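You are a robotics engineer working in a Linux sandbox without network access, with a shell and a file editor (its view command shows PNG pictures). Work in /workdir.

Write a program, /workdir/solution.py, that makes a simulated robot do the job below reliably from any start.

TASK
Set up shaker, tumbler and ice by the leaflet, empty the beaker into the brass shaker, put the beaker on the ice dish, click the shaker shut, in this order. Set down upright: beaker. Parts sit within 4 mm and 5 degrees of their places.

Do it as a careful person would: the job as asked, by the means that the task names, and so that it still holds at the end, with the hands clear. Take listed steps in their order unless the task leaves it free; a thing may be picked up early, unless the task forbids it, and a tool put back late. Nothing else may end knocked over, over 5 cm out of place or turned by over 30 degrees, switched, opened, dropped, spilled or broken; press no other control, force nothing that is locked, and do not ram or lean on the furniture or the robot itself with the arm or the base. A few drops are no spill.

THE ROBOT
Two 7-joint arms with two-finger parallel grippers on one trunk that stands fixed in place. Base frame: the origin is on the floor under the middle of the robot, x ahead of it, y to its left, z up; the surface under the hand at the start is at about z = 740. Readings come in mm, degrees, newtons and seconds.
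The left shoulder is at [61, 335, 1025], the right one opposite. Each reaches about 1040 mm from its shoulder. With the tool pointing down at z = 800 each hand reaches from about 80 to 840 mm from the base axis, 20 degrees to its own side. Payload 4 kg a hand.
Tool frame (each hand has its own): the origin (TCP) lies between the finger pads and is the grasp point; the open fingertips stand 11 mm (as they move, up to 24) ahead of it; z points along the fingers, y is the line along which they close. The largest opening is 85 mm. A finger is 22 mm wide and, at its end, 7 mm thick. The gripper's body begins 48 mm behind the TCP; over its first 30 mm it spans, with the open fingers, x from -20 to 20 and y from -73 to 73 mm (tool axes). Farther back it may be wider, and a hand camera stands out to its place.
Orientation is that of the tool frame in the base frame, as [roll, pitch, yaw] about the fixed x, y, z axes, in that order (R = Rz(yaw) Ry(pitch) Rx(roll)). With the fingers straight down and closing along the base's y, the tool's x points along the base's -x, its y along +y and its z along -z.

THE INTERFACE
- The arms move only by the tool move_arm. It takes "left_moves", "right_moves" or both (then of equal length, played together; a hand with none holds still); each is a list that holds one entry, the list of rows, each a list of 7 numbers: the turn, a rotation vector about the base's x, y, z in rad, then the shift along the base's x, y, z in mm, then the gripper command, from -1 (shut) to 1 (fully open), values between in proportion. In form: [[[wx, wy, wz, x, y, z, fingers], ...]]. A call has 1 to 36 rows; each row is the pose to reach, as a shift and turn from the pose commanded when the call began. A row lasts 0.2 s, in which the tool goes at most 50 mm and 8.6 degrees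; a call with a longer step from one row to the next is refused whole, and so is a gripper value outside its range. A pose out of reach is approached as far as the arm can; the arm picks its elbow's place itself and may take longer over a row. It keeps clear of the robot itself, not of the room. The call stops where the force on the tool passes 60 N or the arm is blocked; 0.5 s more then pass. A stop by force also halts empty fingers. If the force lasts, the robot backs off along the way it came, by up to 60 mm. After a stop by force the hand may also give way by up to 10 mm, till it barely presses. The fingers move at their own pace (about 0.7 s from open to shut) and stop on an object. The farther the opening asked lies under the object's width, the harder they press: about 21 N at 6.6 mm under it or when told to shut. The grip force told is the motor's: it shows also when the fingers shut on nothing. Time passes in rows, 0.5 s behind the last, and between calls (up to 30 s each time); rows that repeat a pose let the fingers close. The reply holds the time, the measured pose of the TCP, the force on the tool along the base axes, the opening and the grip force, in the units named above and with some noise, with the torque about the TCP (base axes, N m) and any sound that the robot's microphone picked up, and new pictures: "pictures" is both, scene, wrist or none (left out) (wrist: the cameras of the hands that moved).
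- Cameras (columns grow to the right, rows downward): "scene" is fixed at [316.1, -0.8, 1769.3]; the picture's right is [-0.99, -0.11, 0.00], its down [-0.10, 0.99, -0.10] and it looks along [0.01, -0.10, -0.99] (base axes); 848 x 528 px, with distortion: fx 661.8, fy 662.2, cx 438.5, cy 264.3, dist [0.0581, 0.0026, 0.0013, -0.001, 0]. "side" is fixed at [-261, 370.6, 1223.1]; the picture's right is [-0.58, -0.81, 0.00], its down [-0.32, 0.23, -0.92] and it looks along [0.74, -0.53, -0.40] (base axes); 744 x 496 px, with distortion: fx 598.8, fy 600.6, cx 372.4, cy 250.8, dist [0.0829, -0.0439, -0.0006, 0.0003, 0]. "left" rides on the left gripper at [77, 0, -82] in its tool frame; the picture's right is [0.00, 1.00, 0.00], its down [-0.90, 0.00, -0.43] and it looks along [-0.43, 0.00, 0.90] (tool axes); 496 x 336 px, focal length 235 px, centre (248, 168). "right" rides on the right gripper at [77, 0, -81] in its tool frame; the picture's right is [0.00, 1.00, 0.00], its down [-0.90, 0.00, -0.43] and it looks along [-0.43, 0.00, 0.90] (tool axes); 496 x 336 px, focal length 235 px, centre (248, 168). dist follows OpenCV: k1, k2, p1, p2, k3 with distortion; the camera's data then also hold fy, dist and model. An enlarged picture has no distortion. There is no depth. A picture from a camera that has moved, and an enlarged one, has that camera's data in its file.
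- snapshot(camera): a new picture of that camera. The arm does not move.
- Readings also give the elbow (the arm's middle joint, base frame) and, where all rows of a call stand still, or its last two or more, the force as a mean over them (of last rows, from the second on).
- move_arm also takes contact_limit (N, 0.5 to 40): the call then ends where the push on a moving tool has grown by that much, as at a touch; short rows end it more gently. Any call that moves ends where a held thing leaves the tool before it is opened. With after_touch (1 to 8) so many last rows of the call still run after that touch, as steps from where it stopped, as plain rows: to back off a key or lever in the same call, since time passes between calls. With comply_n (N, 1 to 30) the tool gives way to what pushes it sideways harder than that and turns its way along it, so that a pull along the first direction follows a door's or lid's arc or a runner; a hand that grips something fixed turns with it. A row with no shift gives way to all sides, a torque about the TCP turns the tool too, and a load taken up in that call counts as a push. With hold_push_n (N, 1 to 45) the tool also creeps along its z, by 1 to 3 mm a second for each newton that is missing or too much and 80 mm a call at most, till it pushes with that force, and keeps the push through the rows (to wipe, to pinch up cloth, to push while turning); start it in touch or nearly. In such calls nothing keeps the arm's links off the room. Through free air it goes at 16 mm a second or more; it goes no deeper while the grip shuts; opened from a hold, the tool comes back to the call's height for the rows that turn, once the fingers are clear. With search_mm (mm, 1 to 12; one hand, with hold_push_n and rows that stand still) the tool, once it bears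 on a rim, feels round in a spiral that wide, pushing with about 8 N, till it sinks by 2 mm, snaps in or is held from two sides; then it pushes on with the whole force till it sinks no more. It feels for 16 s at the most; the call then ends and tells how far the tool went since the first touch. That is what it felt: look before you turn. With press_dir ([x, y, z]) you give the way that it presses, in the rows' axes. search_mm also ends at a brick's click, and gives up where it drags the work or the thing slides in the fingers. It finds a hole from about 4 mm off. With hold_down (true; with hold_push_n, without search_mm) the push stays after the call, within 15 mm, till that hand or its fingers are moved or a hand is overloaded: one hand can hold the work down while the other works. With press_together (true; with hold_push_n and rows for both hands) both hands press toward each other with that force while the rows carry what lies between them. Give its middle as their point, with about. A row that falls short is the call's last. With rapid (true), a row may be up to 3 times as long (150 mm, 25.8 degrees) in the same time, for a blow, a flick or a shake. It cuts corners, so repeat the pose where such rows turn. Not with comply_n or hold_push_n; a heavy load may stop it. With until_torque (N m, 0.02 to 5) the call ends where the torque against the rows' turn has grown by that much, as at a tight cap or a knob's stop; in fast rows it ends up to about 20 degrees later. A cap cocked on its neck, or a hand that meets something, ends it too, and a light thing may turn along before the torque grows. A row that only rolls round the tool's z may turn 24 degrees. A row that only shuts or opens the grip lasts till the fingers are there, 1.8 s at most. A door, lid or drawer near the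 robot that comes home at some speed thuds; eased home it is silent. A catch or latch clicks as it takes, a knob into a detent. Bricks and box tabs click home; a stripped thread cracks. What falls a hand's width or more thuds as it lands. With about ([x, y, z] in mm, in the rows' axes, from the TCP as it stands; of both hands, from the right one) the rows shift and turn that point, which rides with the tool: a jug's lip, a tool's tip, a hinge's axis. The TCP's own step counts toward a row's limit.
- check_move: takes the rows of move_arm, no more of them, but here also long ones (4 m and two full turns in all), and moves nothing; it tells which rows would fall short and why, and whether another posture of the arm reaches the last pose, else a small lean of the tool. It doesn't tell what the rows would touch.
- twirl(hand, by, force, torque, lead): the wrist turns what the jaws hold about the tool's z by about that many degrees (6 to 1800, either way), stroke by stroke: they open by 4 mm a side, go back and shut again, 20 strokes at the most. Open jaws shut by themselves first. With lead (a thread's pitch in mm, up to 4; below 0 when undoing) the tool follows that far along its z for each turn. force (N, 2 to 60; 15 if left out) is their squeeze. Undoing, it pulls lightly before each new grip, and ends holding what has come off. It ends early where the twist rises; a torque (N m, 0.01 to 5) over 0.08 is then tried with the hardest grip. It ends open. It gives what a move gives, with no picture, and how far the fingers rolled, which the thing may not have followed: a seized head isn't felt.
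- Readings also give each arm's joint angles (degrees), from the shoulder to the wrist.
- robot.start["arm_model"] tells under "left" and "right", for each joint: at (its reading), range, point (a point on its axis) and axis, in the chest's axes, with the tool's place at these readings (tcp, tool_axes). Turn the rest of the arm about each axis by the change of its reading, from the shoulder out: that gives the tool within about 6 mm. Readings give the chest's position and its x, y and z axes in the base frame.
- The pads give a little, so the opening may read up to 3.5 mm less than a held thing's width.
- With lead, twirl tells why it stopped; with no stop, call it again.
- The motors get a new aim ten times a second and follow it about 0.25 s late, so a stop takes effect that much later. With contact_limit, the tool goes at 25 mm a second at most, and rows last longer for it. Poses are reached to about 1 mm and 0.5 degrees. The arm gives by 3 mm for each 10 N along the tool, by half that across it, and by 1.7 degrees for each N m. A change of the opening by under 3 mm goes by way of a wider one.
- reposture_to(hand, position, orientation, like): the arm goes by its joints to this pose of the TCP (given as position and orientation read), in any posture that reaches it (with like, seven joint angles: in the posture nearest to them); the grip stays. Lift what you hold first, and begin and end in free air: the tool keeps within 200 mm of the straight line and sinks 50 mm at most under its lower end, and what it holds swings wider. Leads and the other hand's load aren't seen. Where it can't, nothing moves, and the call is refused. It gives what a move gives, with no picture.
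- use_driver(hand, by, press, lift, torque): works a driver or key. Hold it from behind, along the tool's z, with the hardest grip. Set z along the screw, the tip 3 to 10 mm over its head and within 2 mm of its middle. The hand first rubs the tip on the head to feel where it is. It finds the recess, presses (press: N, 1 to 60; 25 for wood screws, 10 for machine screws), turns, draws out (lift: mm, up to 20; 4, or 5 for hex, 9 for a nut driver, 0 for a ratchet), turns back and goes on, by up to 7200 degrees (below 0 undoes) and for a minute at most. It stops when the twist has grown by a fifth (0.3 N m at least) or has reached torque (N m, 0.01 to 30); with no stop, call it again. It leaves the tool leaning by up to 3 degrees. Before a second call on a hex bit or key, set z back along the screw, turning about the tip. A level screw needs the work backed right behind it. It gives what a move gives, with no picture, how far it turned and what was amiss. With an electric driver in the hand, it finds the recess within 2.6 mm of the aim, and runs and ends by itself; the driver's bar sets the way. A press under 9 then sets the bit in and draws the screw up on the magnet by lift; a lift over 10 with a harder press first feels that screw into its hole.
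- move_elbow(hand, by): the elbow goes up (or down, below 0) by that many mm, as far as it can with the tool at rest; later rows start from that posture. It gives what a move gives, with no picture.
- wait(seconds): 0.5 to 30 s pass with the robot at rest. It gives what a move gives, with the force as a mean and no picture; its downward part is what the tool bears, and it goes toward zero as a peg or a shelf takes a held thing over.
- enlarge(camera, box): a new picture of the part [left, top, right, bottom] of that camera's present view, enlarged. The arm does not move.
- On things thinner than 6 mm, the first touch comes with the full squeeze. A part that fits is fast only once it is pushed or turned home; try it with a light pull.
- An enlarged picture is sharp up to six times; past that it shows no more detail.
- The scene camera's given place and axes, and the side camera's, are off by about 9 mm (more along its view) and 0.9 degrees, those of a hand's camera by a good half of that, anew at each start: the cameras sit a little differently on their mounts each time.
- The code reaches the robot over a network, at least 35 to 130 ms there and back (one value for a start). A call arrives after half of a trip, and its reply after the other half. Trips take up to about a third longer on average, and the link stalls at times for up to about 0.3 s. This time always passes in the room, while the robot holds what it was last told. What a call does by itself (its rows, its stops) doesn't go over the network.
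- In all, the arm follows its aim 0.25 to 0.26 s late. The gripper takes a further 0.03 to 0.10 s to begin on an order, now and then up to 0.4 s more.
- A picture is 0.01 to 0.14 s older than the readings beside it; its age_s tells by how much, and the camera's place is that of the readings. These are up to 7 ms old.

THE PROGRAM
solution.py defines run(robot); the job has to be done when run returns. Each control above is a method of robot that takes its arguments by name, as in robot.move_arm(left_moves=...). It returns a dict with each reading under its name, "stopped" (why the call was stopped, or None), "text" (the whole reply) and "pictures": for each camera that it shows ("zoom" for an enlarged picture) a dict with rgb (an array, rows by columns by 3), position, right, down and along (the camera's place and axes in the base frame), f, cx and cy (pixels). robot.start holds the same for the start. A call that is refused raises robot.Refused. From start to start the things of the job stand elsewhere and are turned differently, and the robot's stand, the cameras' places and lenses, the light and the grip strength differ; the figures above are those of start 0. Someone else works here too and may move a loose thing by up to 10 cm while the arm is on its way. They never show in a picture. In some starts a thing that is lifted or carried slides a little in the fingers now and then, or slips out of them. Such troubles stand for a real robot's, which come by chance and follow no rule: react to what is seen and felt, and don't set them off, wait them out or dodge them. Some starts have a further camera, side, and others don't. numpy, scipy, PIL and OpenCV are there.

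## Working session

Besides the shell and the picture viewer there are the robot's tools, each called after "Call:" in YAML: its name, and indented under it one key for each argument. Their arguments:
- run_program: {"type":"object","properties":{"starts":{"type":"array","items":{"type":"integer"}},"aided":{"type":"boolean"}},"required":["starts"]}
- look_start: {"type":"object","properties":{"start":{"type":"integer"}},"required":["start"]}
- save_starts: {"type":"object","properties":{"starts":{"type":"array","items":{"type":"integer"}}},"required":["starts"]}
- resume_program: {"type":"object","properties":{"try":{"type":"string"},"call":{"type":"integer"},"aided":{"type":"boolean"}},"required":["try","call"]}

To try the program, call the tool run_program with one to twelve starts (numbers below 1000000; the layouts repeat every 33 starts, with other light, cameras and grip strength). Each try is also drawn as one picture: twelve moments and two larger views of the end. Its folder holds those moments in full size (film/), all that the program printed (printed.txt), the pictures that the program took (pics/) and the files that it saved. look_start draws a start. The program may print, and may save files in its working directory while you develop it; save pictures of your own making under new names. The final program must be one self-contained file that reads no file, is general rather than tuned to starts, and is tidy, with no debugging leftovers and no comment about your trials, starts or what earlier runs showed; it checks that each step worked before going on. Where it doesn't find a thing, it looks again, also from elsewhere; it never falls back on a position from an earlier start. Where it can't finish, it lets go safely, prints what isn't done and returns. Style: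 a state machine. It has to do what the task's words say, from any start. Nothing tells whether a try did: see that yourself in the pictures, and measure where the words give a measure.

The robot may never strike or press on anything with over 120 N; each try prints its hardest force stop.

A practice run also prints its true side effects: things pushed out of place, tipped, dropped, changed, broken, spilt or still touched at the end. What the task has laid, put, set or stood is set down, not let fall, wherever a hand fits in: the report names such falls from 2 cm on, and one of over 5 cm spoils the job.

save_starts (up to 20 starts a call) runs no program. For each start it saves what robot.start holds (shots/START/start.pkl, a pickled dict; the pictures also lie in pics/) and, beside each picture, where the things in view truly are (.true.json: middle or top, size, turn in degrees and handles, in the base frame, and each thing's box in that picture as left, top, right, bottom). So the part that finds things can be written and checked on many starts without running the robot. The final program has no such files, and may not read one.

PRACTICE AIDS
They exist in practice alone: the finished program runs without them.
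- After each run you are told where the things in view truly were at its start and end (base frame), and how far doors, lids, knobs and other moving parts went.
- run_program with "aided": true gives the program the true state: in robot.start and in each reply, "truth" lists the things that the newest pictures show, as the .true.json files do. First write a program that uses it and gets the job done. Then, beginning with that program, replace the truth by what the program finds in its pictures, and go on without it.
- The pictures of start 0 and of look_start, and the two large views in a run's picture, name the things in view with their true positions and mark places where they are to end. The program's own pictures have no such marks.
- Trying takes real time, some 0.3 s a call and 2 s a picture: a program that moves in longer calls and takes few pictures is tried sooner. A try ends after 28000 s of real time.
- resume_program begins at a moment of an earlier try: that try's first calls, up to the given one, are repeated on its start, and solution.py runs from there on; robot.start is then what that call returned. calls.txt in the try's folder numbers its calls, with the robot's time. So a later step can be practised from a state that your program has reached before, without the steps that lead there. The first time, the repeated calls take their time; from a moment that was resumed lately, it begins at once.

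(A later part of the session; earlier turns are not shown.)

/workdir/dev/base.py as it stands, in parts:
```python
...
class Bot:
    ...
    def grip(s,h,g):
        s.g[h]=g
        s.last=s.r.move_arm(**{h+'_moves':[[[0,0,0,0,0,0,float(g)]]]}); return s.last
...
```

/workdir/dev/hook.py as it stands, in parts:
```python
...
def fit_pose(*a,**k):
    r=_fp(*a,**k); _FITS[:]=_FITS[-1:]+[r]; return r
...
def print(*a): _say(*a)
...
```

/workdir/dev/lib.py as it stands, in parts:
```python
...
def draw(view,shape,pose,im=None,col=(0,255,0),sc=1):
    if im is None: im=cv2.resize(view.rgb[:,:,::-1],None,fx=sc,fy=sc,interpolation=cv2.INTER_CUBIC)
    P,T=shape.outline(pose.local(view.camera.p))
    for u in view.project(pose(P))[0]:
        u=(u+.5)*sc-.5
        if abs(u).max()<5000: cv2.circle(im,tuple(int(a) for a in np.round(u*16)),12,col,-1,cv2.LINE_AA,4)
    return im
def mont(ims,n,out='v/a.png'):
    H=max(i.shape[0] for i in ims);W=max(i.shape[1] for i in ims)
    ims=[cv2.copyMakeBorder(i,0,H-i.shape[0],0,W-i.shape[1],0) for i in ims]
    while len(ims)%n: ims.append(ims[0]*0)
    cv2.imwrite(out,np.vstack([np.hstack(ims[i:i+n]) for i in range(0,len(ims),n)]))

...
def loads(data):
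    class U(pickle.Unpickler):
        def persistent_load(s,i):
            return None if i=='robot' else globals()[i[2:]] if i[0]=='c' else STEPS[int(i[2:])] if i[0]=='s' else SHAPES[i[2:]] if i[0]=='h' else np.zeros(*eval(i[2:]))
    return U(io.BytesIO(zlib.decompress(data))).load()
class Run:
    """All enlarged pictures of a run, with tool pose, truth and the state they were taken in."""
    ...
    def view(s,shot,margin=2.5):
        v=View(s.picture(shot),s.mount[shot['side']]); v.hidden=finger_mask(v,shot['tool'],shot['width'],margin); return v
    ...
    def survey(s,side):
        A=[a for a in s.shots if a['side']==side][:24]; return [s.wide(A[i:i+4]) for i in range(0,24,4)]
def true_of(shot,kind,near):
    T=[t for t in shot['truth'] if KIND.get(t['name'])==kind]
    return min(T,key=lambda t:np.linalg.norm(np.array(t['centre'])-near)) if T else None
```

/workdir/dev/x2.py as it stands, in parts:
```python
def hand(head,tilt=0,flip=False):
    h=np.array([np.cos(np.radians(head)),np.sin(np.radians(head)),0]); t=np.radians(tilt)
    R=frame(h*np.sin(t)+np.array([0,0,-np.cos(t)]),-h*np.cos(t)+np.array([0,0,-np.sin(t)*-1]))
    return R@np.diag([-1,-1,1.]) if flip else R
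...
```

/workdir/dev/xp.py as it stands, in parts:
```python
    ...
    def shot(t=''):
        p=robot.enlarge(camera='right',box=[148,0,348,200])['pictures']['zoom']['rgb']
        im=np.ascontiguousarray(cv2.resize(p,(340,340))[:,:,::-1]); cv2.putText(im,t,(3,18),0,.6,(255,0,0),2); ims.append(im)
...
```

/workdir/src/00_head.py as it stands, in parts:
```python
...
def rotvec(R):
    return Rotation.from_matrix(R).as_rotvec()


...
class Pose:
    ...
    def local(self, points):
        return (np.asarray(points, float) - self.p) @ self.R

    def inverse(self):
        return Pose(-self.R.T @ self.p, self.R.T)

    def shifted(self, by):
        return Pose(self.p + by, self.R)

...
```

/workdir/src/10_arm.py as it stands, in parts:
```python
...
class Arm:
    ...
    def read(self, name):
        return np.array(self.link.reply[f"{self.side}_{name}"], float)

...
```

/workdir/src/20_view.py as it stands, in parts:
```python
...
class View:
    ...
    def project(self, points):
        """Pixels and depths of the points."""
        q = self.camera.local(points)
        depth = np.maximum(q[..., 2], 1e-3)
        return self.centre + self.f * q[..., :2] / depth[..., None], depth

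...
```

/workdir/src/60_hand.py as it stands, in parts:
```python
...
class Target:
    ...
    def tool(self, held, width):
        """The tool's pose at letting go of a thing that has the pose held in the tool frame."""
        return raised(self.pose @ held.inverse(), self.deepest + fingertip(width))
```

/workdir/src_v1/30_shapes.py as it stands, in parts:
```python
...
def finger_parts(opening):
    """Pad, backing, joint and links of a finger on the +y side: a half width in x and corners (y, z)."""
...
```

```bash
cd /workdir && cat dev/hook.py dev/lib.py dev/sum.py dev/res.py dev/t14.py 2>/dev/null; ls; ls runs; ls dev
```

```text
# ======== dev hook
import pickle, time, traceback
np.set_printoptions(precision=1, suppress=True, linewidth=200)
_KIND={'brass shaker':'shaker','low tumbler':'tumbler','big ice cube':'cube','beaker':'beaker','ice dish':'dish','strainer insert':'strainer','domed shaker lid':'lid','shaker cap':'cap','slate stand':'stand','leaflet':'leaflet','shaker board':'board'}
_LOG=[]; _OUT=[]; _J=[None]; _TRUTH=[]
def _say(*a): _OUT.append(' '.join(str(x) for x in a))
class _Rec:
    def __init__(s,robot): s._r=robot; s.start=robot.start; s.Refused=robot.Refused
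    def __getattr__(s,name):
        if name.startswith('__'): raise AttributeError(name)
        def f(**k):
            try: rep=getattr(s._r,name)(**k)
            except s.Refused as e:
                _LOG.append((name,k,str(e))); _say('   REFUSED',name,e); raise
            _LOG.append((name,k,{**rep,'pictures':{c:{a:b for a,b in p.items() if a!='rgb'} for c,p in (rep.get('pictures') or {}).items()}}))
            if rep.get('truth'): _TRUTH[:]=rep['truth']
            h=[l for l in rep.get('text','').splitlines() if 'heard' in l]
            st=rep.get('stopped')
            if name=='reposture_to': _say('   reposture',k['hand'])
            if name=='check_move' and 'every row is in reach' not in rep['text']: _say('   check:',rep['text'][:150].replace('\n',' '))
            if h or (st and 'as much as was asked' not in st):
                side='left' if 'left_moves' in k else 'right'
                _say(f'   #{len(_LOG)}',(st or '')[:150].replace('the force on the tool changed by as much as was asked; the commanded pose now lies on the row','TOUCH')[:90],h,np.array(rep[side+'_position']),np.array(rep[side+'_wrist_force']),rep[side+'_grip_width'])
            return rep
        return f
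def _err(kind,pose):
    c=pose(SHAPES[kind].middle); T=[t for t in _TRUTH if _KIND.get(t['name'])==kind]
    if not T: return f'{c} t{pose.tilt:.0f}'
    t=min(T,key=lambda t:np.linalg.norm(c-t['centre']))
    return f"err{c-t['centre']} t{pose.tilt:.0f}/{t['tilt']}"+(f" y{wrap(pose.yaw-t['yaw'],90):.0f}" if kind=='cube' else '')
def _wrap(cls,name,after):
    old=getattr(cls,name)
    def new(self,*a,**k):
        if cls is Job: _J[0]=self
        before=getattr(self,'held',None); r=None
        try:
            r=old(self,*a,**k); return r
        finally:
            try: after(self,r,before,*a)
            except Exception as e: _say('hook',name,repr(e))
    new.__name__=name; setattr(cls,name,new)
def _t(j): return f"[{j.link.reply.get('clock',0):.0f}s #{len(_LOG)}]"
def _stock(j,r,b):
    _say(_t(j),'stock',' | '.join(f'{n} {t.score:.2f} {t.centre.round()} t{t.pose.tilt:.0f}' for n,t in j.scene.things.items() if n not in j.placed and n not in('board','unseen')))
_wrap(Job,'take_stock',_stock)
_wrap(Job,'examine_ice',lambda j,r,b:_say(_t(j),'ice',[(round(float(j.scene[n].score),2),_err('cube',j.scene[n].pose)) for n in CUBES]))
def _choose(j,r,b):
    if r==j.approach:
        p=j.scene[j.name].pose@j.grip; _say(_t(j),'choose',j.name,j.hand.arm.side,'grip',j.grip.p,f'head {heading_of(p):.0f} lean {angle_between(p.axis,-UP):.0f}')
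_wrap(Job,'choose',_choose); _wrap(Job,'make_room',_choose)
_wrap(Hand,'calibrate',lambda h,r,b,*a:_say('calib',h.arm.side,h.mount.p,np.degrees(rotvec(h.mount.R)),r and r.p,r and round(r.yaw,2)))
_wrap(Hand,'recognise',lambda h,r,b,t,o:_say(f'  #{len(_LOG)} hover',f'{r.score:.2f}','moved',r.pose.p-t.pose.p,_err(t.kind,r.pose)))
_wrap(Hand,'look_at_held',lambda h,r,b:_say(f'  #{len(_LOG)} held {h.held.score:.2f} w{h.arm.width}','prior',_err(b.kind,h.arm.pose@b.pose),'fit',_err(b.kind,h.arm.pose@h.held.pose)))
_wrap(Hand,'ways_to_pour',lambda h,r,b,*a:_say('  pour',len(r),np.array(r[:1])))
_wrap(Hand,'look_past_held',lambda h,r,b,t:_say(f'     base {r.score:.2f}',r.pose.p-t.pose.p,_err(t.kind,r.pose)))
_wrap(Job,'let_down',lambda j,r,b:_say(f'  #{len(_LOG)} down',j.hand.arm.pose.p-j.setting_pose().p,f'head {heading_of(j.hand.arm.pose):.0f} miss {j.misses}',j.hand.arm.force))
_FITS=[]; _fp=fit_pose
def fit_pose(*a,**k):
    r=_fp(*a,**k); _FITS[:]=_FITS[-1:]+[r]; return r
def _check(j,r,b):
    (flat,s),(free,s2)=_FITS; k=kind_of(j.name)
    _say(_t(j),f' check {s:.2f} off',flat.p-j.target.pose.p,_err(k,flat),f'free {s2:.2f}',_err(k,free))
_wrap(Job,'check',_check)
import io,zlib,base64
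_CK=[]
class _P(pickle.Pickler):
    def persistent_id(s,o):
        if isinstance(o,_Rec): return 'robot'
        if isinstance(o,type) and globals().get(o.__name__) is o: return 'c:'+o.__name__
        if isinstance(o,Step) and o in STEPS: return 's:%d'%STEPS.index(o)
        for k,v in SHAPES.items():
            if o is v: return 'h:'+k
        if isinstance(o,np.ndarray) and o.size>20000: return 'z:'+repr((o.shape,str(o.dtype)))
def _loads(data,robot):
    class U(pickle.Unpickler):
        def persistent_load(s,i):
            return robot if i=='robot' else globals()[i[2:]] if i[0]=='c' else STEPS[int(i[2:])] if i[0]=='s' else SHAPES[i[2:]] if i[0]=='h' else np.zeros(*eval(i[2:]))
    return U(io.BytesIO(zlib.decompress(data))).load()
def _state(name):
    old=getattr(Job,name)
    def new(j):
        v,j.views=j.views,[]; f=io.BytesIO()
        try: _P(f).dump(j); _CK.append((len(_LOG),name,j.name,zlib.compress(f.getvalue())))
        finally: j.views=v
        return old(j)
    new.__name__=name; setattr(Job,name,new)
for _n in ('choose','approach','grasp','pour','carry','let_down','release','check','recover','look_again','finish'): _state(_n)
RESUME=None
_print=print
def print(*a): _say(*a)
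def run(robot):
    t0=time.time()
    try:
        if RESUME:
            j=_loads(base64.b64decode(RESUME[1]),_Rec(robot)); j.link.reply={**j.link.reply,**robot.start}
            _LOG.extend([('x',{},{})]*RESUME[2])
            for k,v in RESUME[3].items(): setattr(j,k,v)
            Job.survey=lambda s:getattr(s,RESUME[0]); j.run()
        else: Job(_Rec(robot)).run()
    except Exception: _say(traceback.format_exc())
    open('log.txt','w').write('\n'.join(_OUT)+'\n')
    pickle.dump({'start':{k:v for k,v in robot.start.items()},'log':_LOG,'ck':_CK},open('log.pkl','wb'))
    import resource
    _print('\n'.join(l[:70] for l in _OUT if l.startswith(('Trouble','Not','The','Traceback')))[-300:], f'real {time.time()-t0:.0f} mem {resource.getrusage(0).ru_maxrss>>10}')
import pickle,glob,time,sys,os
for _f in sorted(glob.glob('/workdir/src/*.py')): exec(compile(open(_f).read(),_f,'exec'))
np.set_printoptions(precision=2,suppress=True,linewidth=170)
def load(path):
    d=pickle.load(open(path,'rb'))
    for p in d['pics']: p['rgb']=cv2.imdecode(p['png'],1)[:,:,::-1].copy()
    return d
def draw(view,shape,pose,im=None,col=(0,255,0),sc=1):
    if im is None: im=cv2.resize(view.rgb[:,:,::-1],None,fx=sc,fy=sc,interpolation=cv2.INTER_CUBIC)
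    P,T=shape.outline(pose.local(view.camera.p))
    for u in view.project(pose(P))[0]:
        u=(u+.5)*sc-.5
        if abs(u).max()<5000: cv2.circle(im,tuple(int(a) for a in np.round(u*16)),12,col,-1,cv2.LINE_AA,4)
    return im
def mont(ims,n,out='v/a.png'):
    H=max(i.shape[0] for i in ims);W=max(i.shape[1] for i in ims)
    ims=[cv2.copyMakeBorder(i,0,H-i.shape[0],0,W-i.shape[1],0) for i in ims]
    while len(ims)%n: ims.append(ims[0]*0)
    cv2.imwrite(out,np.vstack([np.hstack(ims[i:i+n]) for i in range(0,len(ims),n)]))

def stitch(tiles):
    p=dict(tiles[0]); p['rgb']=np.hstack([np.vstack([tiles[0]['rgb'],tiles[1]['rgb']]),np.vstack([tiles[2]['rgb'],tiles[3]['rgb']])]); return p
KIND={'brass shaker':'shaker','low tumbler':'tumbler','big ice cube':'cube','beaker':'beaker','ice dish':'dish','strainer insert':'strainer','domed shaker lid':'lid','shaker cap':'cap','slate stand':'stand','leaflet':'leaflet','shaker board':'board'}
def prepare(s):
    d=load(f'data/s{s}.pkl'); st=Pose(*d['stand0']) if 'stand0' in d else Pose([518,-70,770],turn(UP,90)); st=st.at_height(750)
    views=[];ice=[]
    for side in HANDS:
        m=Pose();V=[];raw=[]
        for i in range(6):
            p=stitch([p for p in d['pics'] if p['tag']==f'tile{i}' and p.get('side')==side]); v=View(p,m); v.hidden=finger_mask(v,Pose(*p['tool']),p['width'],7); V.append(v); raw.append(p)
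        st,sc=fit_mount(SHAPES['stand'],st,V)
        for v,p in zip(V,raw): v.hidden=finger_mask(v,Pose(*p['tool']),p['width'],2.5)
        views+=V
        for p in d['pics']:
            if p.get('side')==side and p['tag'][:-1]=='ice':
                v=View(p,m); v.hidden=finger_mask(v,Pose(*p['tool']),p['width'],2.5); ice.append(v)
    T={}
    for t in d['truth']:
        if not any(np.linalg.norm(np.array(t['centre'])-u['centre'])<5 for u in T.get(KIND[t['name']],[])): T.setdefault(KIND[t['name']],[]).append(t)
    return st,views,ice,T
def crop(v,things,r,size=240):
    u,z=v.project(things[0].centre); h=v.f*r/z
    if not v.shows(u): return None
    sc=size/(2*h); M=np.array([[sc,0,size/2-sc*u[0]],[0,sc,size/2-sc*u[1]]]); im=cv2.warpAffine(v.rgb[:,:,::-1],M,(size,size),flags=cv2.INTER_CUBIC)
    for t in things:
      P,_=t.shape.outline(t.pose.local(v.camera.p)); U=v.project(t.pose(P))[0]
      for w in U[v.shows(U)]: cv2.circle(im,tuple(int(a) for a in np.round((M@[*w,1])*16)),10,(0,255,0),-1,cv2.LINE_AA,4)
    return im

import io,zlib
def loads(data):
    class U(pickle.Unpickler):
        def persistent_load(s,i):
            return None if i=='robot' else globals()[i[2:]] if i[0]=='c' else STEPS[int(i[2:])] if i[0]=='s' else SHAPES[i[2:]] if i[0]=='h' else np.zeros(*eval(i[2:]))
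    return U(io.BytesIO(zlib.decompress(data))).load()
class Run:
    """All enlarged pictures of a run, with tool pose, truth and the state they were taken in."""
    def __init__(s,name):
        s.name=name; L=pickle.load(open(f'/workdir/runs/{name}/log.pkl','rb')); s.L=L; s.ck=L.get('ck',[])
        files=sorted(glob.glob(f'/workdir/runs/{name}/pics/*_zoom.png'),key=lambda f:int(f.split('/')[-1].split('_')[0])); s.shots=[]; last=dict(L['start'])
        for i,(n,k,r) in enumerate(L['log']):
            if isinstance(r,str): continue
            last.update(r)
            if n=='enlarge' and k['camera'] in HANDS:
                side=k['camera']; ck=[c for c in s.ck if c[0]<=i]
                s.shots.append(dict(call=i+1,side=side,file=files[len(s.shots)] if len(s.shots)<len(files) else None,pic=r['pictures']['zoom'],box=k['box'],truth=r.get('truth',[]),width=last[side+'_grip_width'],
                    tool=Pose(last[side+'_position'],Rotation.from_euler('xyz',last[side+'_orientation'],degrees=True).as_matrix()),ck=ck[-1] if ck else None,state=ck[-1][1] if ck else 'survey'))
        s.job=loads(s.ck[0][3]) if s.ck else None
        s.mount={a:getattr(s.job,a).mount for a in HANDS} if s.job else {a:Pose() for a in HANDS}
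    def picture(s,shot): return dict(shot['pic'],rgb=cv2.imread(shot['file'])[:,:,::-1].copy())
    def view(s,shot,margin=2.5):
        v=View(s.picture(shot),s.mount[shot['side']]); v.hidden=finger_mask(v,shot['tool'],shot['width'],margin); return v
    def wide(s,four,margin=7):
        P=[s.picture(a) for a in four]; p=dict(P[0],rgb=np.vstack([np.hstack([P[0]['rgb'],P[1]['rgb']]),np.hstack([P[2]['rgb'],P[3]['rgb']])]))
        v=View(p,s.mount[four[0]['side']]); v.hidden=finger_mask(v,four[0]['tool'],four[0]['width'],margin); v.shot=four[0]; return v
    def survey(s,side):
        A=[a for a in s.shots if a['side']==side][:24]; return [s.wide(A[i:i+4]) for i in range(0,24,4)]
def true_of(shot,kind,near):
    T=[t for t in shot['truth'] if KIND.get(t['name'])==kind]
    return min(T,key=lambda t:np.linalg.norm(np.array(t['centre'])-near)) if T else None
import sys,re,glob
for d in sorted(glob.glob(f'/workdir/runs/{sys.argv[1]}_start*')):
    try: L=open(d+'/log.txt').read().splitlines()
    except: print(d,'no log'); continue
    out=[];cur=None;miss=0
    for l in L:
        m=re.search(r'choose (\w+)( \d)? (l|r)',l)
        if m: cur=m.group(1)[:3]+'-'+m.group(3)
        m=re.search(r'miss (\d+)',l)
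        if m: miss=max(miss,int(m.group(1)))
        if l.startswith('Done'):
            if miss: out.append(f'{cur}:{miss}')
            miss=0
    hov=[float(x) for l in L for x in re.findall(r'hover (\d\.\d+)',l)]; held=[float(x) for l in L for x in re.findall(r'held (\d\.\d+)',l)]; ck=[float(x) for l in L for x in re.findall(r'check (\d\.\d+)',l)]
    print(d.split('/')[-1],'miss',out,'repost',sum('reposture ' in l for l in L),'refused',sum('REFUSED' in l for l in L),'chk',sum('check:' in l for l in L),'min hover',min(hov or [0]),'held',min(held or [0]),'check',min(ck or [0]),'stock',sum('stock' in l for l in L))
"""res.py RUN            list checkpoints;  res.py RUN CALL STATE  build solution.py resuming there"""
import pickle,sys,os,base64
L=pickle.load(open(f'/workdir/runs/{sys.argv[1]}/log.pkl','rb'))
if len(sys.argv)==2: print(' '.join(f'{c}:{n}' + (f'({w})' if n=='approach' else '') for c,n,w,d in L['ck']))
else:
    c,n,w,d=[k for k in L['ck'] if k[0]==int(sys.argv[2]) and k[1]==sys.argv[3]][0]
    os.system('/workdir/build.sh dev')
    open('/workdir/solution.py','a').write(f'\nRESUME=({n!r},{base64.b64encode(d)!r},{c},{sys.argv[4] if len(sys.argv)>4 else {}})\n')
exec(open('/workdir/dev/lib.py').read())
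rows=[]
for name in sys.argv[1:]:
    r=Run(name); seen=set(); out=[]
    for sh in r.shots:
        if sh['state']!='carry': continue
        j=loads(sh['ck'][3]); held=j.hand.held; key=(j.name,)
        if key in seen: continue
        seen.add(key)
        v=r.view(sh); v.told=sh['tool'].inverse()@v.told
        pose,score=fit_pose(held.shape,held.pose,[v],3,freedom=[4,0.3,4,0.5,5,0.5])
        t=true_of(sh,held.kind,sh['tool'].p); c=sh['tool'].local(np.array(t['centre'],float))
        e=pose(held.shape.middle)-c; e0=held.centre-c
        rows.append((name,sh['side'],held.kind,e,e0)); out.append(f"{sh['side'][0]} {held.kind[:4]}[{e[0]:.1f} {e[1]:.1f} {e[2]:.1f}]")
    print(name[4:],' '.join(out))
for k in HOLDS:
    E=np.array([r[3] for r in rows if r[2]==k]);E0=np.array([r[4] for r in rows if r[2]==k])
    if len(E): print(k,len(E),'fit',E.mean(0),E.std(0),'prior',E0.mean(0),E0.std(0))
build.sh
data
dev
dump.py
m.py
mont.py
pics
runs
shots
solution.py
src
src_v1
start0
v
003_start31
004_start31
005_start21
006_start30
006_start6
007_start33
007_start45
007_start56
007_start63
008_start7
010_start23
011_start33
011_start9
012_start9
013_start9
014_start9
015_start9
016_start12
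016_start16
016_start17
016_start22
016_start23
016_start24
016_start26
016_start29
016_start3
016_start30
016_start5
016_start8
017_start3
018_start36
018_start41
018_start49
018_start50
018_start55
018_start59
018_start62
018_start96
base.py
calls.py
hook.py
lib.py
mkp.py
res.py
show.py
sum.py
t1.py
t10.py
t11.py
t12.py
t13.py
t14.py
t15.py
t16.py
t17.py
t18.py
t19.py
t2.py
t3.py
t4.py
t5.py
t6.py
t7.py
t8.py
t9.py
t_kin.py
x1.py
x2.py
x3.py
x4.py
xb.py
xp.py
xs.py
```

```bash
cd /workdir && cut -c1-190 runs/018_start41/log.txt | head -120; ls runs/018_start41/pics | wc -l; python3 dev/sum.py 018; python3 dev/sum.py 016
```

```text
   check: left hand would fall short: row 8, 9, 10 (row 8: joint 6, 7 at its end (1 is at the shoulder); short by 20.0 mm and 142.0 degrees; another posture of 
   reposture left
   check: right hand would fall short: row 7, 8, 9, 10 (row 7: joint 6, 7 at its end (1 is at the shoulder); short by 8.0 mm and 86.0 degrees; another posture o
   reposture right
   reposture right
calib right [-1.1 -2.8  5.1] [ 0.1 -0.  -0.7] [417.1 -18.9 750. ] 90.1
   reposture left
calib left [ 0.3 -0.1  2.3] [-0.5 -0.1 -0.2] [416.5 -20.  750. ] 90.03
[96s #86] stock stand 1.00 [417. -20. 760.] t0 | leaflet 0.46 [ 711. -100.  806.] t0 | dish 0.78 [342. 366. 745.] t0 | shaker 0.55 [465. 160. 809.] t0 | beaker 0.53 [424. 262. 806.] t0 | lid
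[146s #136] stock stand 1.00 [417. -20. 760.] t0 | leaflet 0.46 [ 711. -100.  806.] t0 | dish 0.78 [342. 366. 745.] t0 | shaker 0.55 [465. 160. 809.] t0 | beaker 0.53 [424. 262. 806.] t0 | l
   reposture left
[181s #149] ice [(0.49, 'err[-2.   0.2  0.5] t0/0 y1'), (0.48, 'err[-1.6  0.2  0.5] t0/0 y1'), (0.44, 'err[-0.8  0.   0.5] t0/0 y0')]
[190s #151] choose shaker right grip [ 4.3 -4.3 79.5] head 135 lean 60
  #154 hover 0.37 moved [-0.4  1.3  0. ] err[-1.5  1.5 -0.3] t0/0
  #157 hover 0.51 moved [-0.7  1.4  0. ] err[-1.8  1.6 -0.3] t0/0
  #164 held 1.00 w81.0 prior err[-9.7  7.5 22.8] t0/3 fit err[-9.7  7.5 22.8] t0/3
  #165 down [ 0.7  2.6 31. ] head 136 miss 0 [-1.   4.9 13.3]
Trouble: the arm fell short
   reposture right
  #171 held 1.00 w79.9 prior err[-8.1  7.5 19.1] t1/3 fit err[-8.1  7.5 19.1] t1/3
  #175 held 1.00 w79.9 prior err[-7.7  7.3 19.3] t0/3 fit err[-7.7  7.3 19.3] t0/3
  #175 down [ 0.1 -0.4 31.6] head 135 miss 1 [ 0.5  0.5 -2.1]
  #179 held 1.00 w79.9 prior err[-7.7  6.7 19. ] t0/2 fit err[-7.7  6.7 19. ] t0/2
  #179 down [-0.9  0.2 32.4] head 135 miss 2 [ 0.1  0.7 -2.1]
  #183 held 1.00 w79.9 prior err[-7.4  6.4 19. ] t0/1 fit err[-7.4  6.4 19. ] t0/1
  #183 down [ 0.4 -1.1 32.3] head 135 miss 3 [ 0.8 -0.7 -1.9]
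  #187 held 1.00 w79.9 prior err[-5.8  5.8 18.9] t0/1 fit err[-5.8  5.8 18.9] t0/1
  #187 down [-2.1 -0.8 31.3] head 135 miss 4 [ 0.3  0.3 -3.1]
  #191 held 1.00 w79.9 prior err[-5.9  5.3 19.3] t0/0 fit err[-5.9  5.3 19.3] t0/0
  #191 down [ 2.   1.7 31.6] head 135 miss 5 [-0.4  0.6 -2.6]
  #195 held 1.00 w79.9 prior err[-5.7  5.7 18.7] t0/1 fit err[-5.7  5.7 18.7] t0/1
  #195 down [ 0.9 -1.  32.1] head 134 miss 6 [-0.5 -0.8 -1.8]
  #199 held 1.00 w79.9 prior err[-6.1  5.6 19.1] t0/0 fit err[-6.1  5.6 19.1] t0/0
  #199 down [-1.3  2.  31.4] head 135 miss 7 [ 0.2  0.1 -1.7]
  #203 held 1.00 w79.9 prior err[-5.5  6.5 18.5] t0/0 fit err[-5.5  6.5 18.5] t0/0
  #203 down [-0.7  0.1 30.9] head 135 miss 8 [-0.1  0.  -2.3]
  #207 held 1.00 w79.9 prior err[-6.5  5.3 18. ] t0/0 fit err[-6.5  5.3 18. ] t0/0
  #207 down [ 2.2 -2.2 30.4] head 135 miss 9 [ 0.2  0.8 -2.2]
  #211 held 0.44 w79.9 prior err[-6.2  6.3 18.4] t0/0 fit err[-1.7  2.2  1.8] t4/0
  #211 down [ 4.  -6.2 15.3] head 135 miss 10 [-0.1 -0.4 -2.3]
  #214 down [2.7 2.7 4.5] head 135 miss 10 [0.7 0.1 0.1]
[281s #236] stock stand 1.00 [417. -20. 760.] t0 | leaflet 0.46 [ 711. -100.  806.] t0 | dish 0.78 [342. 366. 745.] t0 | beaker 0.53 [424. 262. 806.] t0 | lid 0.61 [ 290. -331.  775.] t8 | s
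[290s #238] choose shaker right grip [ 3.  -5.3 79.5] head 120 lean 60
  #241 hover 0.49 moved [-0.  2.  0.] err[-0.8  1.5 -0.3] t0/0
  #244 hover 0.51 moved [-0.3  2.3  0. ] err[-1.1  1.9 -0.3] t0/0
  #251 held 0.52 w77.8 prior err[-0.2  0.1  4. ] t0/0 fit err[-0.9  1.1  1.4] t0/0
  #254 down [-1.1  0.8  1.6] head 120 miss 0 [-0.2  0.6 -0.3]
   reposture right
[334s #264]  check 0.56 off [-0.7  0.3  0. ] err[-0.2  1.3 -0.5] t0/0 free 0.66 err[-0.5  1.   0.6] t0/0
Done: the shaker in the large well
[334s #264] choose tumbler right grip [ 0.  0. 47.] head -60 lean 0
  #267 hover 0.68 moved [0.6 0.4 0. ] err[-0.4  1.3 -0.2] t0/0
  #274 held 0.63 w64.0 prior err[ 0.5  0.9 -1.3] t0/0 fit err[-1.7  4.  -1.7] t1/0
  #279 held 0.69 w64.0 prior err[-2.1  3.3 -1.7] t0/0 fit err[-3.1  4.5 -1.9] t1/0
  #279 down [-2.4  0.3 20.4] head -60 miss 1 [ 1.3  1.  -2. ]
  #284 held 0.68 w64.0 prior err[-3.6  4.6 -2.5] t0/2 fit err[-3.5  4.8 -2.9] t0/2
  #284 down [ 1.  -1.1 21.6] head -60 miss 2 [ 0.1  0.1 -2.6]
  #289 held 0.66 w64.0 prior err[-3.1  5.1 -3.2] t0/2 fit err[-3.2  4.9 -3. ] t0/2
  #289 down [ 0.3  0.8 22.4] head -60 miss 3 [ 0.6  0.  -1.6]
  #294 held 0.68 w64.0 prior err[-3.9  4.7 -2.9] t0/3 fit err[-3.8  4.6 -2.5] t1/3
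  #294 down [ 1.6 -0.3 22. ] head -60 miss 4 [ 0.5  0.1 -1.6]
  #299 held 0.66 w64.0 prior err[-2.9  4.6 -2. ] t0/2 fit err[-3.1  4.5 -2.2] t1/2
  #299 down [-1.7  0.6 21.3] head -60 miss 5 [ 0.5 -0.2 -1. ]
  #304 held 0.65 w64.0 prior err[-3.5  4.7 -2.4] t0/2 fit err[-3.5  4.5 -3. ] t0/2
  #304 down [ 0.9  2.5 20.5] head -60 miss 6 [-0.5 -0.3 -1.5]
  #309 held 0.63 w64.0 prior err[-3.3  3.9 -3.1] t0/2 fit err[-3.3  3.9 -3. ] t0/2
  #309 down [-0.8 -2.  21.5] head -60 miss 7 [ 0.1  0.5 -1.7]
  #314 held 0.67 w64.0 prior err[-2.7  4.  -2.8] t0/1 fit err[-2.9  4.2 -2.6] t1/1
  #314 down [ 2.5 -1.  21.8] head -60 miss 8 [-0.1 -0.5 -1.2]
  #319 held 0.65 w64.0 prior err[-3.8  4.4 -2.2] t0/2 fit err[-3.5  4.2 -2. ] t0/2
  #319 down [-3.1  1.2 21.5] head -60 miss 9 [-0.1  0.7 -1.4]
  #324 held 0.66 w64.0 prior err[-3.   4.  -2.6] t0/1 fit err[-3.3  4.3 -2.9] t0/1
  #324 down [ 3.1  1.2 20.5] head -60 miss 10 [ 0.1  0.5 -2.1]
  #329 held 0.65 w64.0 prior err[-3.   4.5 -3. ] t0/2 fit err[-2.8  4.1 -2.8] t0/2
  #329 down [-1.3 -2.  22.7] head -60 miss 11 [ 0.  -0.5 -1.5]
  #334 held 0.64 w64.0 prior err[-2.9  4.5 -2. ] t0/1 fit err[-2.9  4.4 -2. ] t0/1
  #334 down [ 0.6  2.4 20.5] head -60 miss 12 [-1.1  0.  -1.7]
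  #337 down [ 0.1 -2.4  9.8] head -60 miss 13 [-0.5  0.1 -0.4]
Trouble: the tumbler catches on something above its place
  #341 held 0.55 w64.0 prior err[-2.9  3.9 -1.9] t0/2 fit err[-3.3  4.6 -2.4] t0/2
  #344 down [-0.5 -0.7 -1.9] head -60 miss 0 [ 0.8 -0.4  0.3]
[452s #364] stock stand 1.00 [417. -20. 760.] t0 | leaflet 0.46 [ 711. -100.  806.] t0 | dish 0.78 [342. 366. 745.] t0 | beaker 0.53 [424. 262. 806.] t0 | lid 0.61 [ 290. -331.  775.] t8 | s
[452s #364] choose tumbler right grip [ 0.  0. 47.] head -60 lean 0
  #367 hover 0.69 moved [0.2 0.5 0. ] err[-0.6  2.  -0.3] t0/0
  #374 held 0.67 w63.8 prior err[-2.   2.4  0.4] t0/0 fit err[-2.3  2.7  0.6] t2/0
  #379 held 0.68 w63.8 prior err[-1.5  3.2  0.4] t0/2 fit err[-1.4  3.2  1. ] t0/2
  #379 down [ 0.1 -1.9 24.5] head -60 miss 1 [-0.5  0.  -0.8]
  #384 held 0.67 w63.8 prior err[-1.3  3.5  1. ] t0/2 fit err[-1.   3.1  1.3] t0/2
  #384 down [ 2.4 -1.  24.8] head -60 miss 2 [ 0.1 -0.3 -1.5]
  #387 down [-0.6  2.2  2.8] head -60 miss 2 [0.2 0.  0. ]
[500s #395]  check 0.73 off [ 0.4  0.  -0. ] err[-1.1  1.1 -0.5] t0/0 free 0.77 err[-1.6  1.4 -0.9] t1/0
Done: the tumbler in the small well
[500s #395] choose cube 3 right grip [ 0.  0. 47.] head 89 lean 0
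  #398 hover 0.66 moved [0.2 0.3 0. ] err[-0.6  0.3  0.5] t0/0 y0
  #405 held 0.73 w36.7 prior err[-0.4 -3.1  2.3] t0/0 y0 fit err[-0.6 -0.2 -0.8] t0/0 y0
     base 0.47 [ 0. -1.  0.] err[-0.1  0.3 -0.5] t0/0
  #410 down [-1.  -0.9  0.6] head 90 miss 0 [ 1.  -0.5 -1.1]
[528s #415]  check 0.69 off [-2.6 -0.3  0. ] err[-0.7  1.  -0.2] t0/0 y0 free 0.69 err[-1.2  1.9  5.8] t4/0 y-0
Done: the first cube in the shaker
[534s #417] choose cube 2 left grip [ 0.  0. 47.] head -85 lean 0
  #420 hover 0.78 moved [-0.4 -1.   0. ] err[-1.9 -0.8  0.5] t0/0 y0
  #427 held 0.73 w36.6 prior err[-0.2  0.8  2.2] t1/1 y-0 fit err[-0.7  1.3 -3.3] t2/1 y0
     base 0.54 [-1.1 -1.2  0. ] err[-1.2 -0.9 -0.5] t0/0
  #432 down [-0.4 -0.9  0.5] head 270 miss 0 [-0.4 -0.2  0.2]
[562s #437]  check 0.56 off [-4.1  0.4  0. ] err[-1.3 -0.5 -0.2] t0/0 y1 free 0.70 err[0.1 0.8 7. ] t7/0 y0
Done: the second cube in the shaker
[562s #437] choose cube 1 left grip [ 0.  0. 47.] head 178 lean 0
  #440 hover 0.73 moved [-0.5 -0.2  0. ] err[-2.6  0.   0.5] t0/0 y0
  #447 held 0.75 w36.8 prior err[-0.2 -3.6  0.5] t1/1 y0 fit err[-0.9 -0.3 -1.1] t3/1 y-0
     base 0.67 [-0.8 -1.4 -0. ] err[-0.8 -0.4 -0.5] t0/0
  #452 down [ 0.5 -0.2  0.2] head -89 miss 0 [-0.2  0.2 -0.5]
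[591s #457]  check 0.53 off [1.  0.5 0. ] err[-0.8  0.2  0.3] t0/0 y-1 free 0.59 err[-9.2 -1.5 44.6] t15/0 y2
Done: the third cube in the tumbler
   reposture left
[614s #465]  check 0.56 off [-0.7 -0.1 -0. ] err[-2.2 -1.1  0.5] t0/0 free 0.78 err[-1.9 -0.7 -1.1] t2/0
Done: the ice dish lying level
  pour 20 [[-30. 225.  14.]]
[614s #465] choose beaker left grip [ 0.  0. 62.] head 255 lean 65
  #468 hover 0.75 moved [0.5 0.4 0. ] err[-1.4  0.4 -0.3] t0/0
  #471 hover 0.70 moved [ 0.6  0.4 -0. ] err[-1.3  0.3 -0.4] t0/0
402
018_start36 miss [] repost 9 refused 0 chk 2 min hover 0.51 held 0.56 check 0.54 stock 2
018_start41 miss ['sha-r:10', 'tum-r:13'] repost 10 refused 0 chk 2 min hover 0.37 held 0.44 check 0.53 stock 5
018_start49 miss ['tum-r:2'] repost 4 refused 0 chk 2 min hover 0.24 held 0.57 check 0.54 stock 2
018_start50 miss ['tum-r:2'] repost 8 refused 0 chk 1 min hover 0.5 held 0.5 check 0.51 stock 1
018_start55 miss ['sha-l:2'] repost 11 refused 0 chk 1 min hover 0.49 held 0.56 check 0.54 stock 1
018_start59 miss [] repost 9 refused 0 chk 1 min hover 0.51 held 0.61 check 0.49 stock 2
018_start62 miss ['tum-r:2'] repost 5 refused 0 chk 2 min hover 0.47 held 0.56 check 0.55 stock 1
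018_start96 miss [] repost 6 refused 0 chk 2 min hover 0.53 held 0.57 check 0.54 stock 1
016_start12 miss [] repost 13 refused 0 chk 3 min hover 0 held 0.57 check 0.43 stock 1
016_start16 miss [] repost 3 refused 0 chk 2 min hover 0 held 0 check 0 stock 7
016_start17 miss [] repost 4 refused 0 chk 2 min hover 0 held 0 check 0 stock 0
016_start22 miss [] repost 6 refused 0 chk 0 min hover 0 held 0.54 check 0.49 stock 3
016_start23 miss [] repost 12 refused 0 chk 2 min hover 0 held 0.54 check 0.46 stock 1
016_start24 miss [] repost 8 refused 0 chk 1 min hover 0 held 0.46 check 0.41 stock 2
016_start26 miss [] repost 11 refused 0 chk 1 min hover 0 held 0.57 check 0.48 stock 8
016_start29 miss [] repost 16 refused 1 chk 3 min hover 0 held 0.59 check 0.43 stock 6
016_start3 miss [] repost 11 refused 0 chk 1 min hover 0 held 0.56 check 0.44 stock 2
016_start30 miss [] repost 4 refused 4 chk 2 min hover 0 held 0.64 check 0.52 stock 1
016_start5 miss [] repost 13 refused 0 chk 1 min hover 0 held 0.49 check 0.46 stock 2
/workdir/runs/016_start8 no log
```

```bash
cd /workdir && cat > dev/t20.py <<'EOF'
exec(open('/workdir/dev/lib.py').read())
r=Run(sys.argv[1]); ims=[]
for c in map(int,sys.argv[2:]):
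    sh=[s for s in r.shots if s['call']==c][0]
    j=loads(sh['ck'][3]); held=j.hand.held
    v=r.view(sh); v.told=sh['tool'].inverse()@v.told
    prior=j.grip.inverse()
    pose,score=fit_pose(held.shape,prior,[v],3,freedom=[4,0.3,4,0.5,5,0.5])
    pose2,score2=fit_pose(held.shape,prior,[v],12,freedom=[4,0.3,4,0.5,5,0.5])
    t=true_of(sh,held.kind,sh['tool'].p); cc=sh['tool'].local(np.array(t['centre'],float))
    print(c,v.rgb.shape,'true',cc,'prior',prior(held.shape.middle),'fit',pose(held.shape.middle),score,np.degrees(rotvec(pose.R@prior.R.T)),'fit12',pose2(held.shape.middle),score2,t['tilt'])
    im=draw(v,held.shape,pose,sc=1); im=draw(v,held.shape,prior.shifted(cc-prior(held.shape.middle)),im,col=(0,0,255))
    ims.append(im)
mont(ims,2)
EOF
python3 dev/t20.py 018_start41 274 279
```

```text
274 (336, 496, 3) true [0.52 0.83 9.91] prior [ 0.    0.   11.25] fit [-3.76  0.29 11.64] 0.6334376375176054 [-0.15 -0.76 -0.  ] fit12 [-3.72  0.31 11.42] 0.6367987662093217 0
279 (336, 496, 3) true [ 0.22  0.11 10.01] prior [ 0.    0.   11.25] fit [-3.88 -0.06 11.28] 0.6532347857413693 [ 0.02 -1.33 -0.  ] fit12 [-3.97 -0.05 11.52] 0.6330744946584019 0
```

View /workdir/v/a.png

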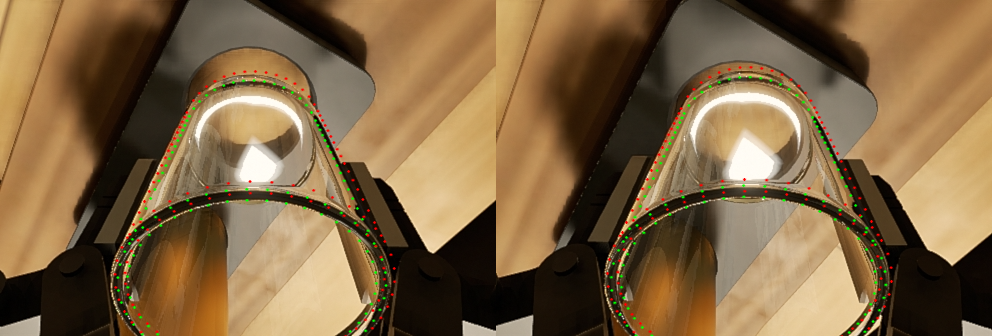

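```bash
cd /workdir && python3 dev/t14.py 018_start41 018_start36 018_start49 018_start50 018_start55 018_start59 018_start62 018_start96 2>&1 | cut -c1-260; grep -h calib runs/018_*/log.txt
```

```text
start41 r shak[27.5 -1.2 -4.4] r tumb[-4.3 -0.5 1.7] r cube[-0.2 -0.6 0.8] l cube[-1.3 0.7 3.3] l cube[0.3 0.9 1.1] l beak[-0.6 1.5 0.4] r stra[-1.1 -1.3 -0.1] r lid[-1.4 -0.0 -0.6] r cap[-1.2 -0.6 0.0]
start36 l shak[0.2 0.3 -2.2] r tumb[-3.9 0.1 1.3] r cube[-1.2 -0.1 0.4] l cube[-0.7 -0.3 -0.0] l cube[-0.4 -0.6 0.6] l beak[-1.2 0.2 -0.6] r stra[-0.8 0.2 -0.7] r lid[0.0 -0.1 -1.1] r cap[-1.0 -0.2 0.5]
start49 r tumb[-2.6 -0.2 1.7] r shak[0.3 -0.0 -1.1] r cube[-0.6 -0.8 0.6] r cube[0.1 -0.7 0.9] r cube[-0.9 -0.1 1.6] r dish[0.6 -0.3 -0.5] l beak[-0.5 1.2 -0.7] r stra[-1.9 -0.5 -0.4] r lid[-0.6 -0.4 -0.1] r cap[-1.1 -0.4 0.4]
start50 r shak[0.3 -0.7 -0.2] r tumb[-4.7 -0.4 2.8] l cube[0.7 1.3 1.5] r cube[-1.7 0.1 1.8] r cube[-1.5 -0.6 1.6] l dish[0.5 -0.7 2.7] l beak[-0.2 -0.1 0.1] r stra[-2.3 0.3 0.1] r lid[-1.4 0.5 0.2] r cap[-1.0 0.3 0.0]
start55 l shak[-0.6 -0.6 -2.3] r tumb[-1.4 0.6 1.6] l cube[-1.7 -0.0 3.5] l cube[-0.6 0.1 2.2] l cube[-0.2 -0.5 1.0] l beak[-0.8 0.2 0.3] l stra[0.5 -0.2 0.5] r lid[-0.3 0.6 0.6] r cap[-0.6 0.7 1.1]
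start59 r shak[1.2 0.0 0.8] l tumb[-1.4 0.7 2.9] l cube[-0.7 0.2 1.0] l cube[0.9 -0.0 2.0] l cube[-0.8 -0.7 1.1] l beak[-0.5 0.1 0.2] r stra[-0.9 -0.4 -0.2] r lid[0.4 -0.6 -0.7] r cap[-0.4 -0.9 0.6]
start62 l shak[-0.2 -0.1 -3.4] r tumb[-2.5 -0.1 0.5] r cube[-1.7 0.2 1.1] r cube[-1.8 0.1 1.0] r cube[-2.0 0.3 0.9] l beak[-1.0 -0.3 -0.8] r stra[-0.7 0.3 -0.3] r lid[-0.4 0.2 -0.2] r cap[-1.3 -0.2 0.6]
start96 l shak[0.4 -0.2 -2.7] r tumb[0.9 -0.9 -0.2] l cube[-0.3 1.0 0.9] l cube[-0.4 0.3 0.7] r cube[-0.0 -0.4 0.9] l beak[-0.6 0.6 -0.9] r stra[-0.1 -0.2 0.7] r lid[-0.6 -0.9 0.9] r cap[-1.5 0.2 1.0]
shaker 8 fit [ 3.65 -0.31 -1.94] [9.01 0.46 1.58] prior [ 2.92 -0.26 -0.96] [8.91 0.59 0.78]
tumbler 8 fit [-2.49 -0.09  1.53] [1.73 0.51 0.97] prior [-0.94 -0.08  1.04] [1.2  0.49 1.1 ]
cube 24 fit [-0.69 -0.02  1.28] [0.77 0.57 0.82] prior [-0.42 -0.    0.09] [1.94 0.34 1.56]
dish 2 fit [ 0.57 -0.5   1.07] [0.07 0.23 1.6 ] prior [-0.79 -0.32  1.05] [0.44 0.09 2.45]
beaker 8 fit [-0.67  0.42 -0.25] [0.31 0.6  0.51] prior [-0.7   0.39 -0.41] [0.24 0.59 0.73]
strainer 8 fit [-0.9  -0.24 -0.06] [0.84 0.51 0.44] prior [-0.59  0.04  1.6 ] [0.64 0.26 2.24]
lid 8 fit [-0.53 -0.1  -0.14] [0.57 0.49 0.64] prior [-0.88  0.06 -0.63] [1.6  0.22 0.95]
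cap 8 fit [-1.01 -0.14  0.53] [0.34 0.49 0.37] prior [-0.99  0.08  0.02] [0.87 0.23 1.01]
calib right [1.8 2.5 6.8] [0.2 0.3 0.1] [468.2 -69.3 750. ] 90.02
calib left [-1.  -2.2 15.5] [ 0.3 -0.4  0.2] [468.2 -68.4 750. ] 90.09
calib right [-1.1 -2.8  5.1] [ 0.1 -0.  -0.7] [417.1 -18.9 750. ] 90.1
calib left [ 0.3 -0.1  2.3] [-0.5 -0.1 -0.2] [416.5 -20.  750. ] 90.03
calib right [-3.   5.4  4.9] [ 0.2 -0.1  0.4] [ 517.4 -118.8  750. ] 90.06
calib left [-1.5 -1.2  7.2] [ 0.1 -0.2 -0.6] [ 517.4 -120.   750. ] 90.1
calib right [-5.9 -5.5  4.4] [-0.1  0.1  0.2] [ 466.9 -120.1  750. ] 90.06
calib left [-1.5 -5.2  1.8] [-0.3 -0.3  0. ] [ 468.5 -120.7  750. ] 90.05
calib right [ 1.2 -2.6  2. ] [-0.3 -0.6  0.2] [418.2  29.9 750. ] 90.06
calib left [-1.  -0.3 -0.5] [ 0.1 -0.3  0.5] [418.7  30.7 750. ] 89.97
calib right [-2.9 -1.2  6.5] [0.7 0.4 0.2] [368.5  31.5 750. ] 90.07
calib left [-1.8 -8.9  0.9] [ 0.4 -0.2  0.3] [368.  32. 750.] 90.03
calib right [-1.6  1.4  3.4] [ 0.1  0.2 -0.1] [ 418.3 -169.6  750. ] 90.08
calib left [ 1.1  2.3 -3.4] [ 0.4 -0.2 -0.6] [ 419.1 -169.5  750. ] 90.04
calib right [-3.6 -3.9  1. ] [0.4 0.  0. ] [617.9 -18.8 750. ] 90.0
calib left [-3.4 -1.8  2.5] [ 0.9  0.3 -0.6] [617.2 -19.2 750. ] 89.98
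```

```bash
cd /workdir && cat > dev/t21.py <<'EOF'
exec(open('/workdir/dev/lib.py').read())
r=Run(sys.argv[1]); V=r.survey('right'); v=V[1]; tool=v.shot['tool']
im=v.rgb[:,:,::-1].copy()
for half,corners in finger_parts(v.shot['width'])[:2]:
    for side in (1,-1):
        for x in (half,):
            P=np.array([[x,side*y,z] for y,z in corners]); U=v.project(tool(P))[0]
            cv2.polylines(im,[np.round(U*16).astype(np.int32)],True,(0,255,0),1,cv2.LINE_AA,4)
g=(255*(im/255.)**0.6).astype(np.uint8)
print(im.shape,v.f,v.centre, v.shot['width'])
cv2.imwrite('v/a.png',cv2.resize(g[300:672,100:892],None,fx=1.6,fy=1.6,interpolation=cv2.INTER_CUBIC))
EOF
python3 dev/t21.py 018_start41
```

```text
(672, 992, 3) 469.6 [495.5 335.5] 85.1
```

View /workdir/v/a.png

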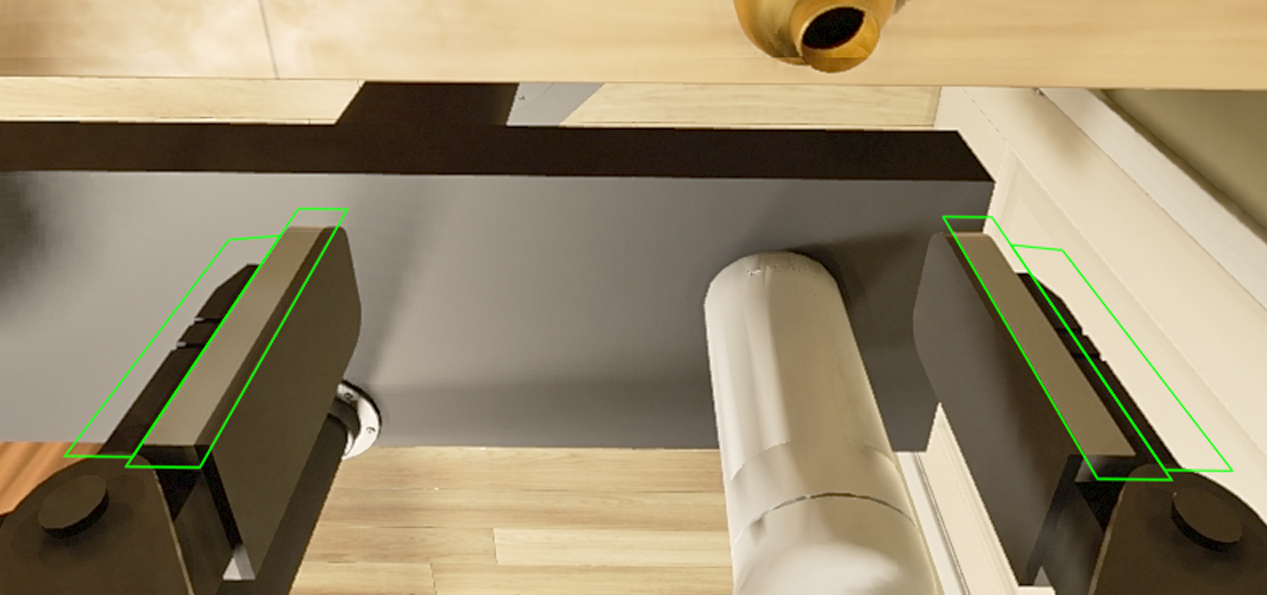

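```bash
cd /workdir && cat > dev/t20.py <<'EOF'
exec(open('/workdir/dev/lib.py').read())
r=Run(sys.argv[1]); ims=[]
for c in map(int,sys.argv[2:]):
    sh=[s for s in r.shots if s['call']==c][0]
    j=loads(sh['ck'][3]); held=j.hand.held
    v=r.view(sh); v.told=sh['tool'].inverse()@v.told
    prior=j.grip.inverse()
    pose,score=fit_pose(held.shape,prior,[v],3,freedom=[4,0.3,4,0.5,5,0.5])
    t=true_of(sh,held.kind,sh['tool'].p); cc=sh['tool'].local(np.array(t['centre'],float))
    print(t, v.f)
    v.rgb=(255*(v.rgb/255.)**0.7).astype(np.uint8)
    im=draw(v,held.shape,pose,sc=4); im=draw(v,held.shape,prior.shifted(cc-prior(held.shape.middle)),im,col=(0,0,255),sc=4)
    ims.append(im[200:,350:1650])
mont(ims,1)
EOF
python3 dev/t20.py 018_start41 274
```

```text
{'name': 'low tumbler', 'centre': [417.0, -74.0, 829.0], 'size': [66.0, 66.0, 72.0], 'yaw': -90.0, 'tilt': 0, 'foot_top_z': [793.0, 866.0]} 332.9
```

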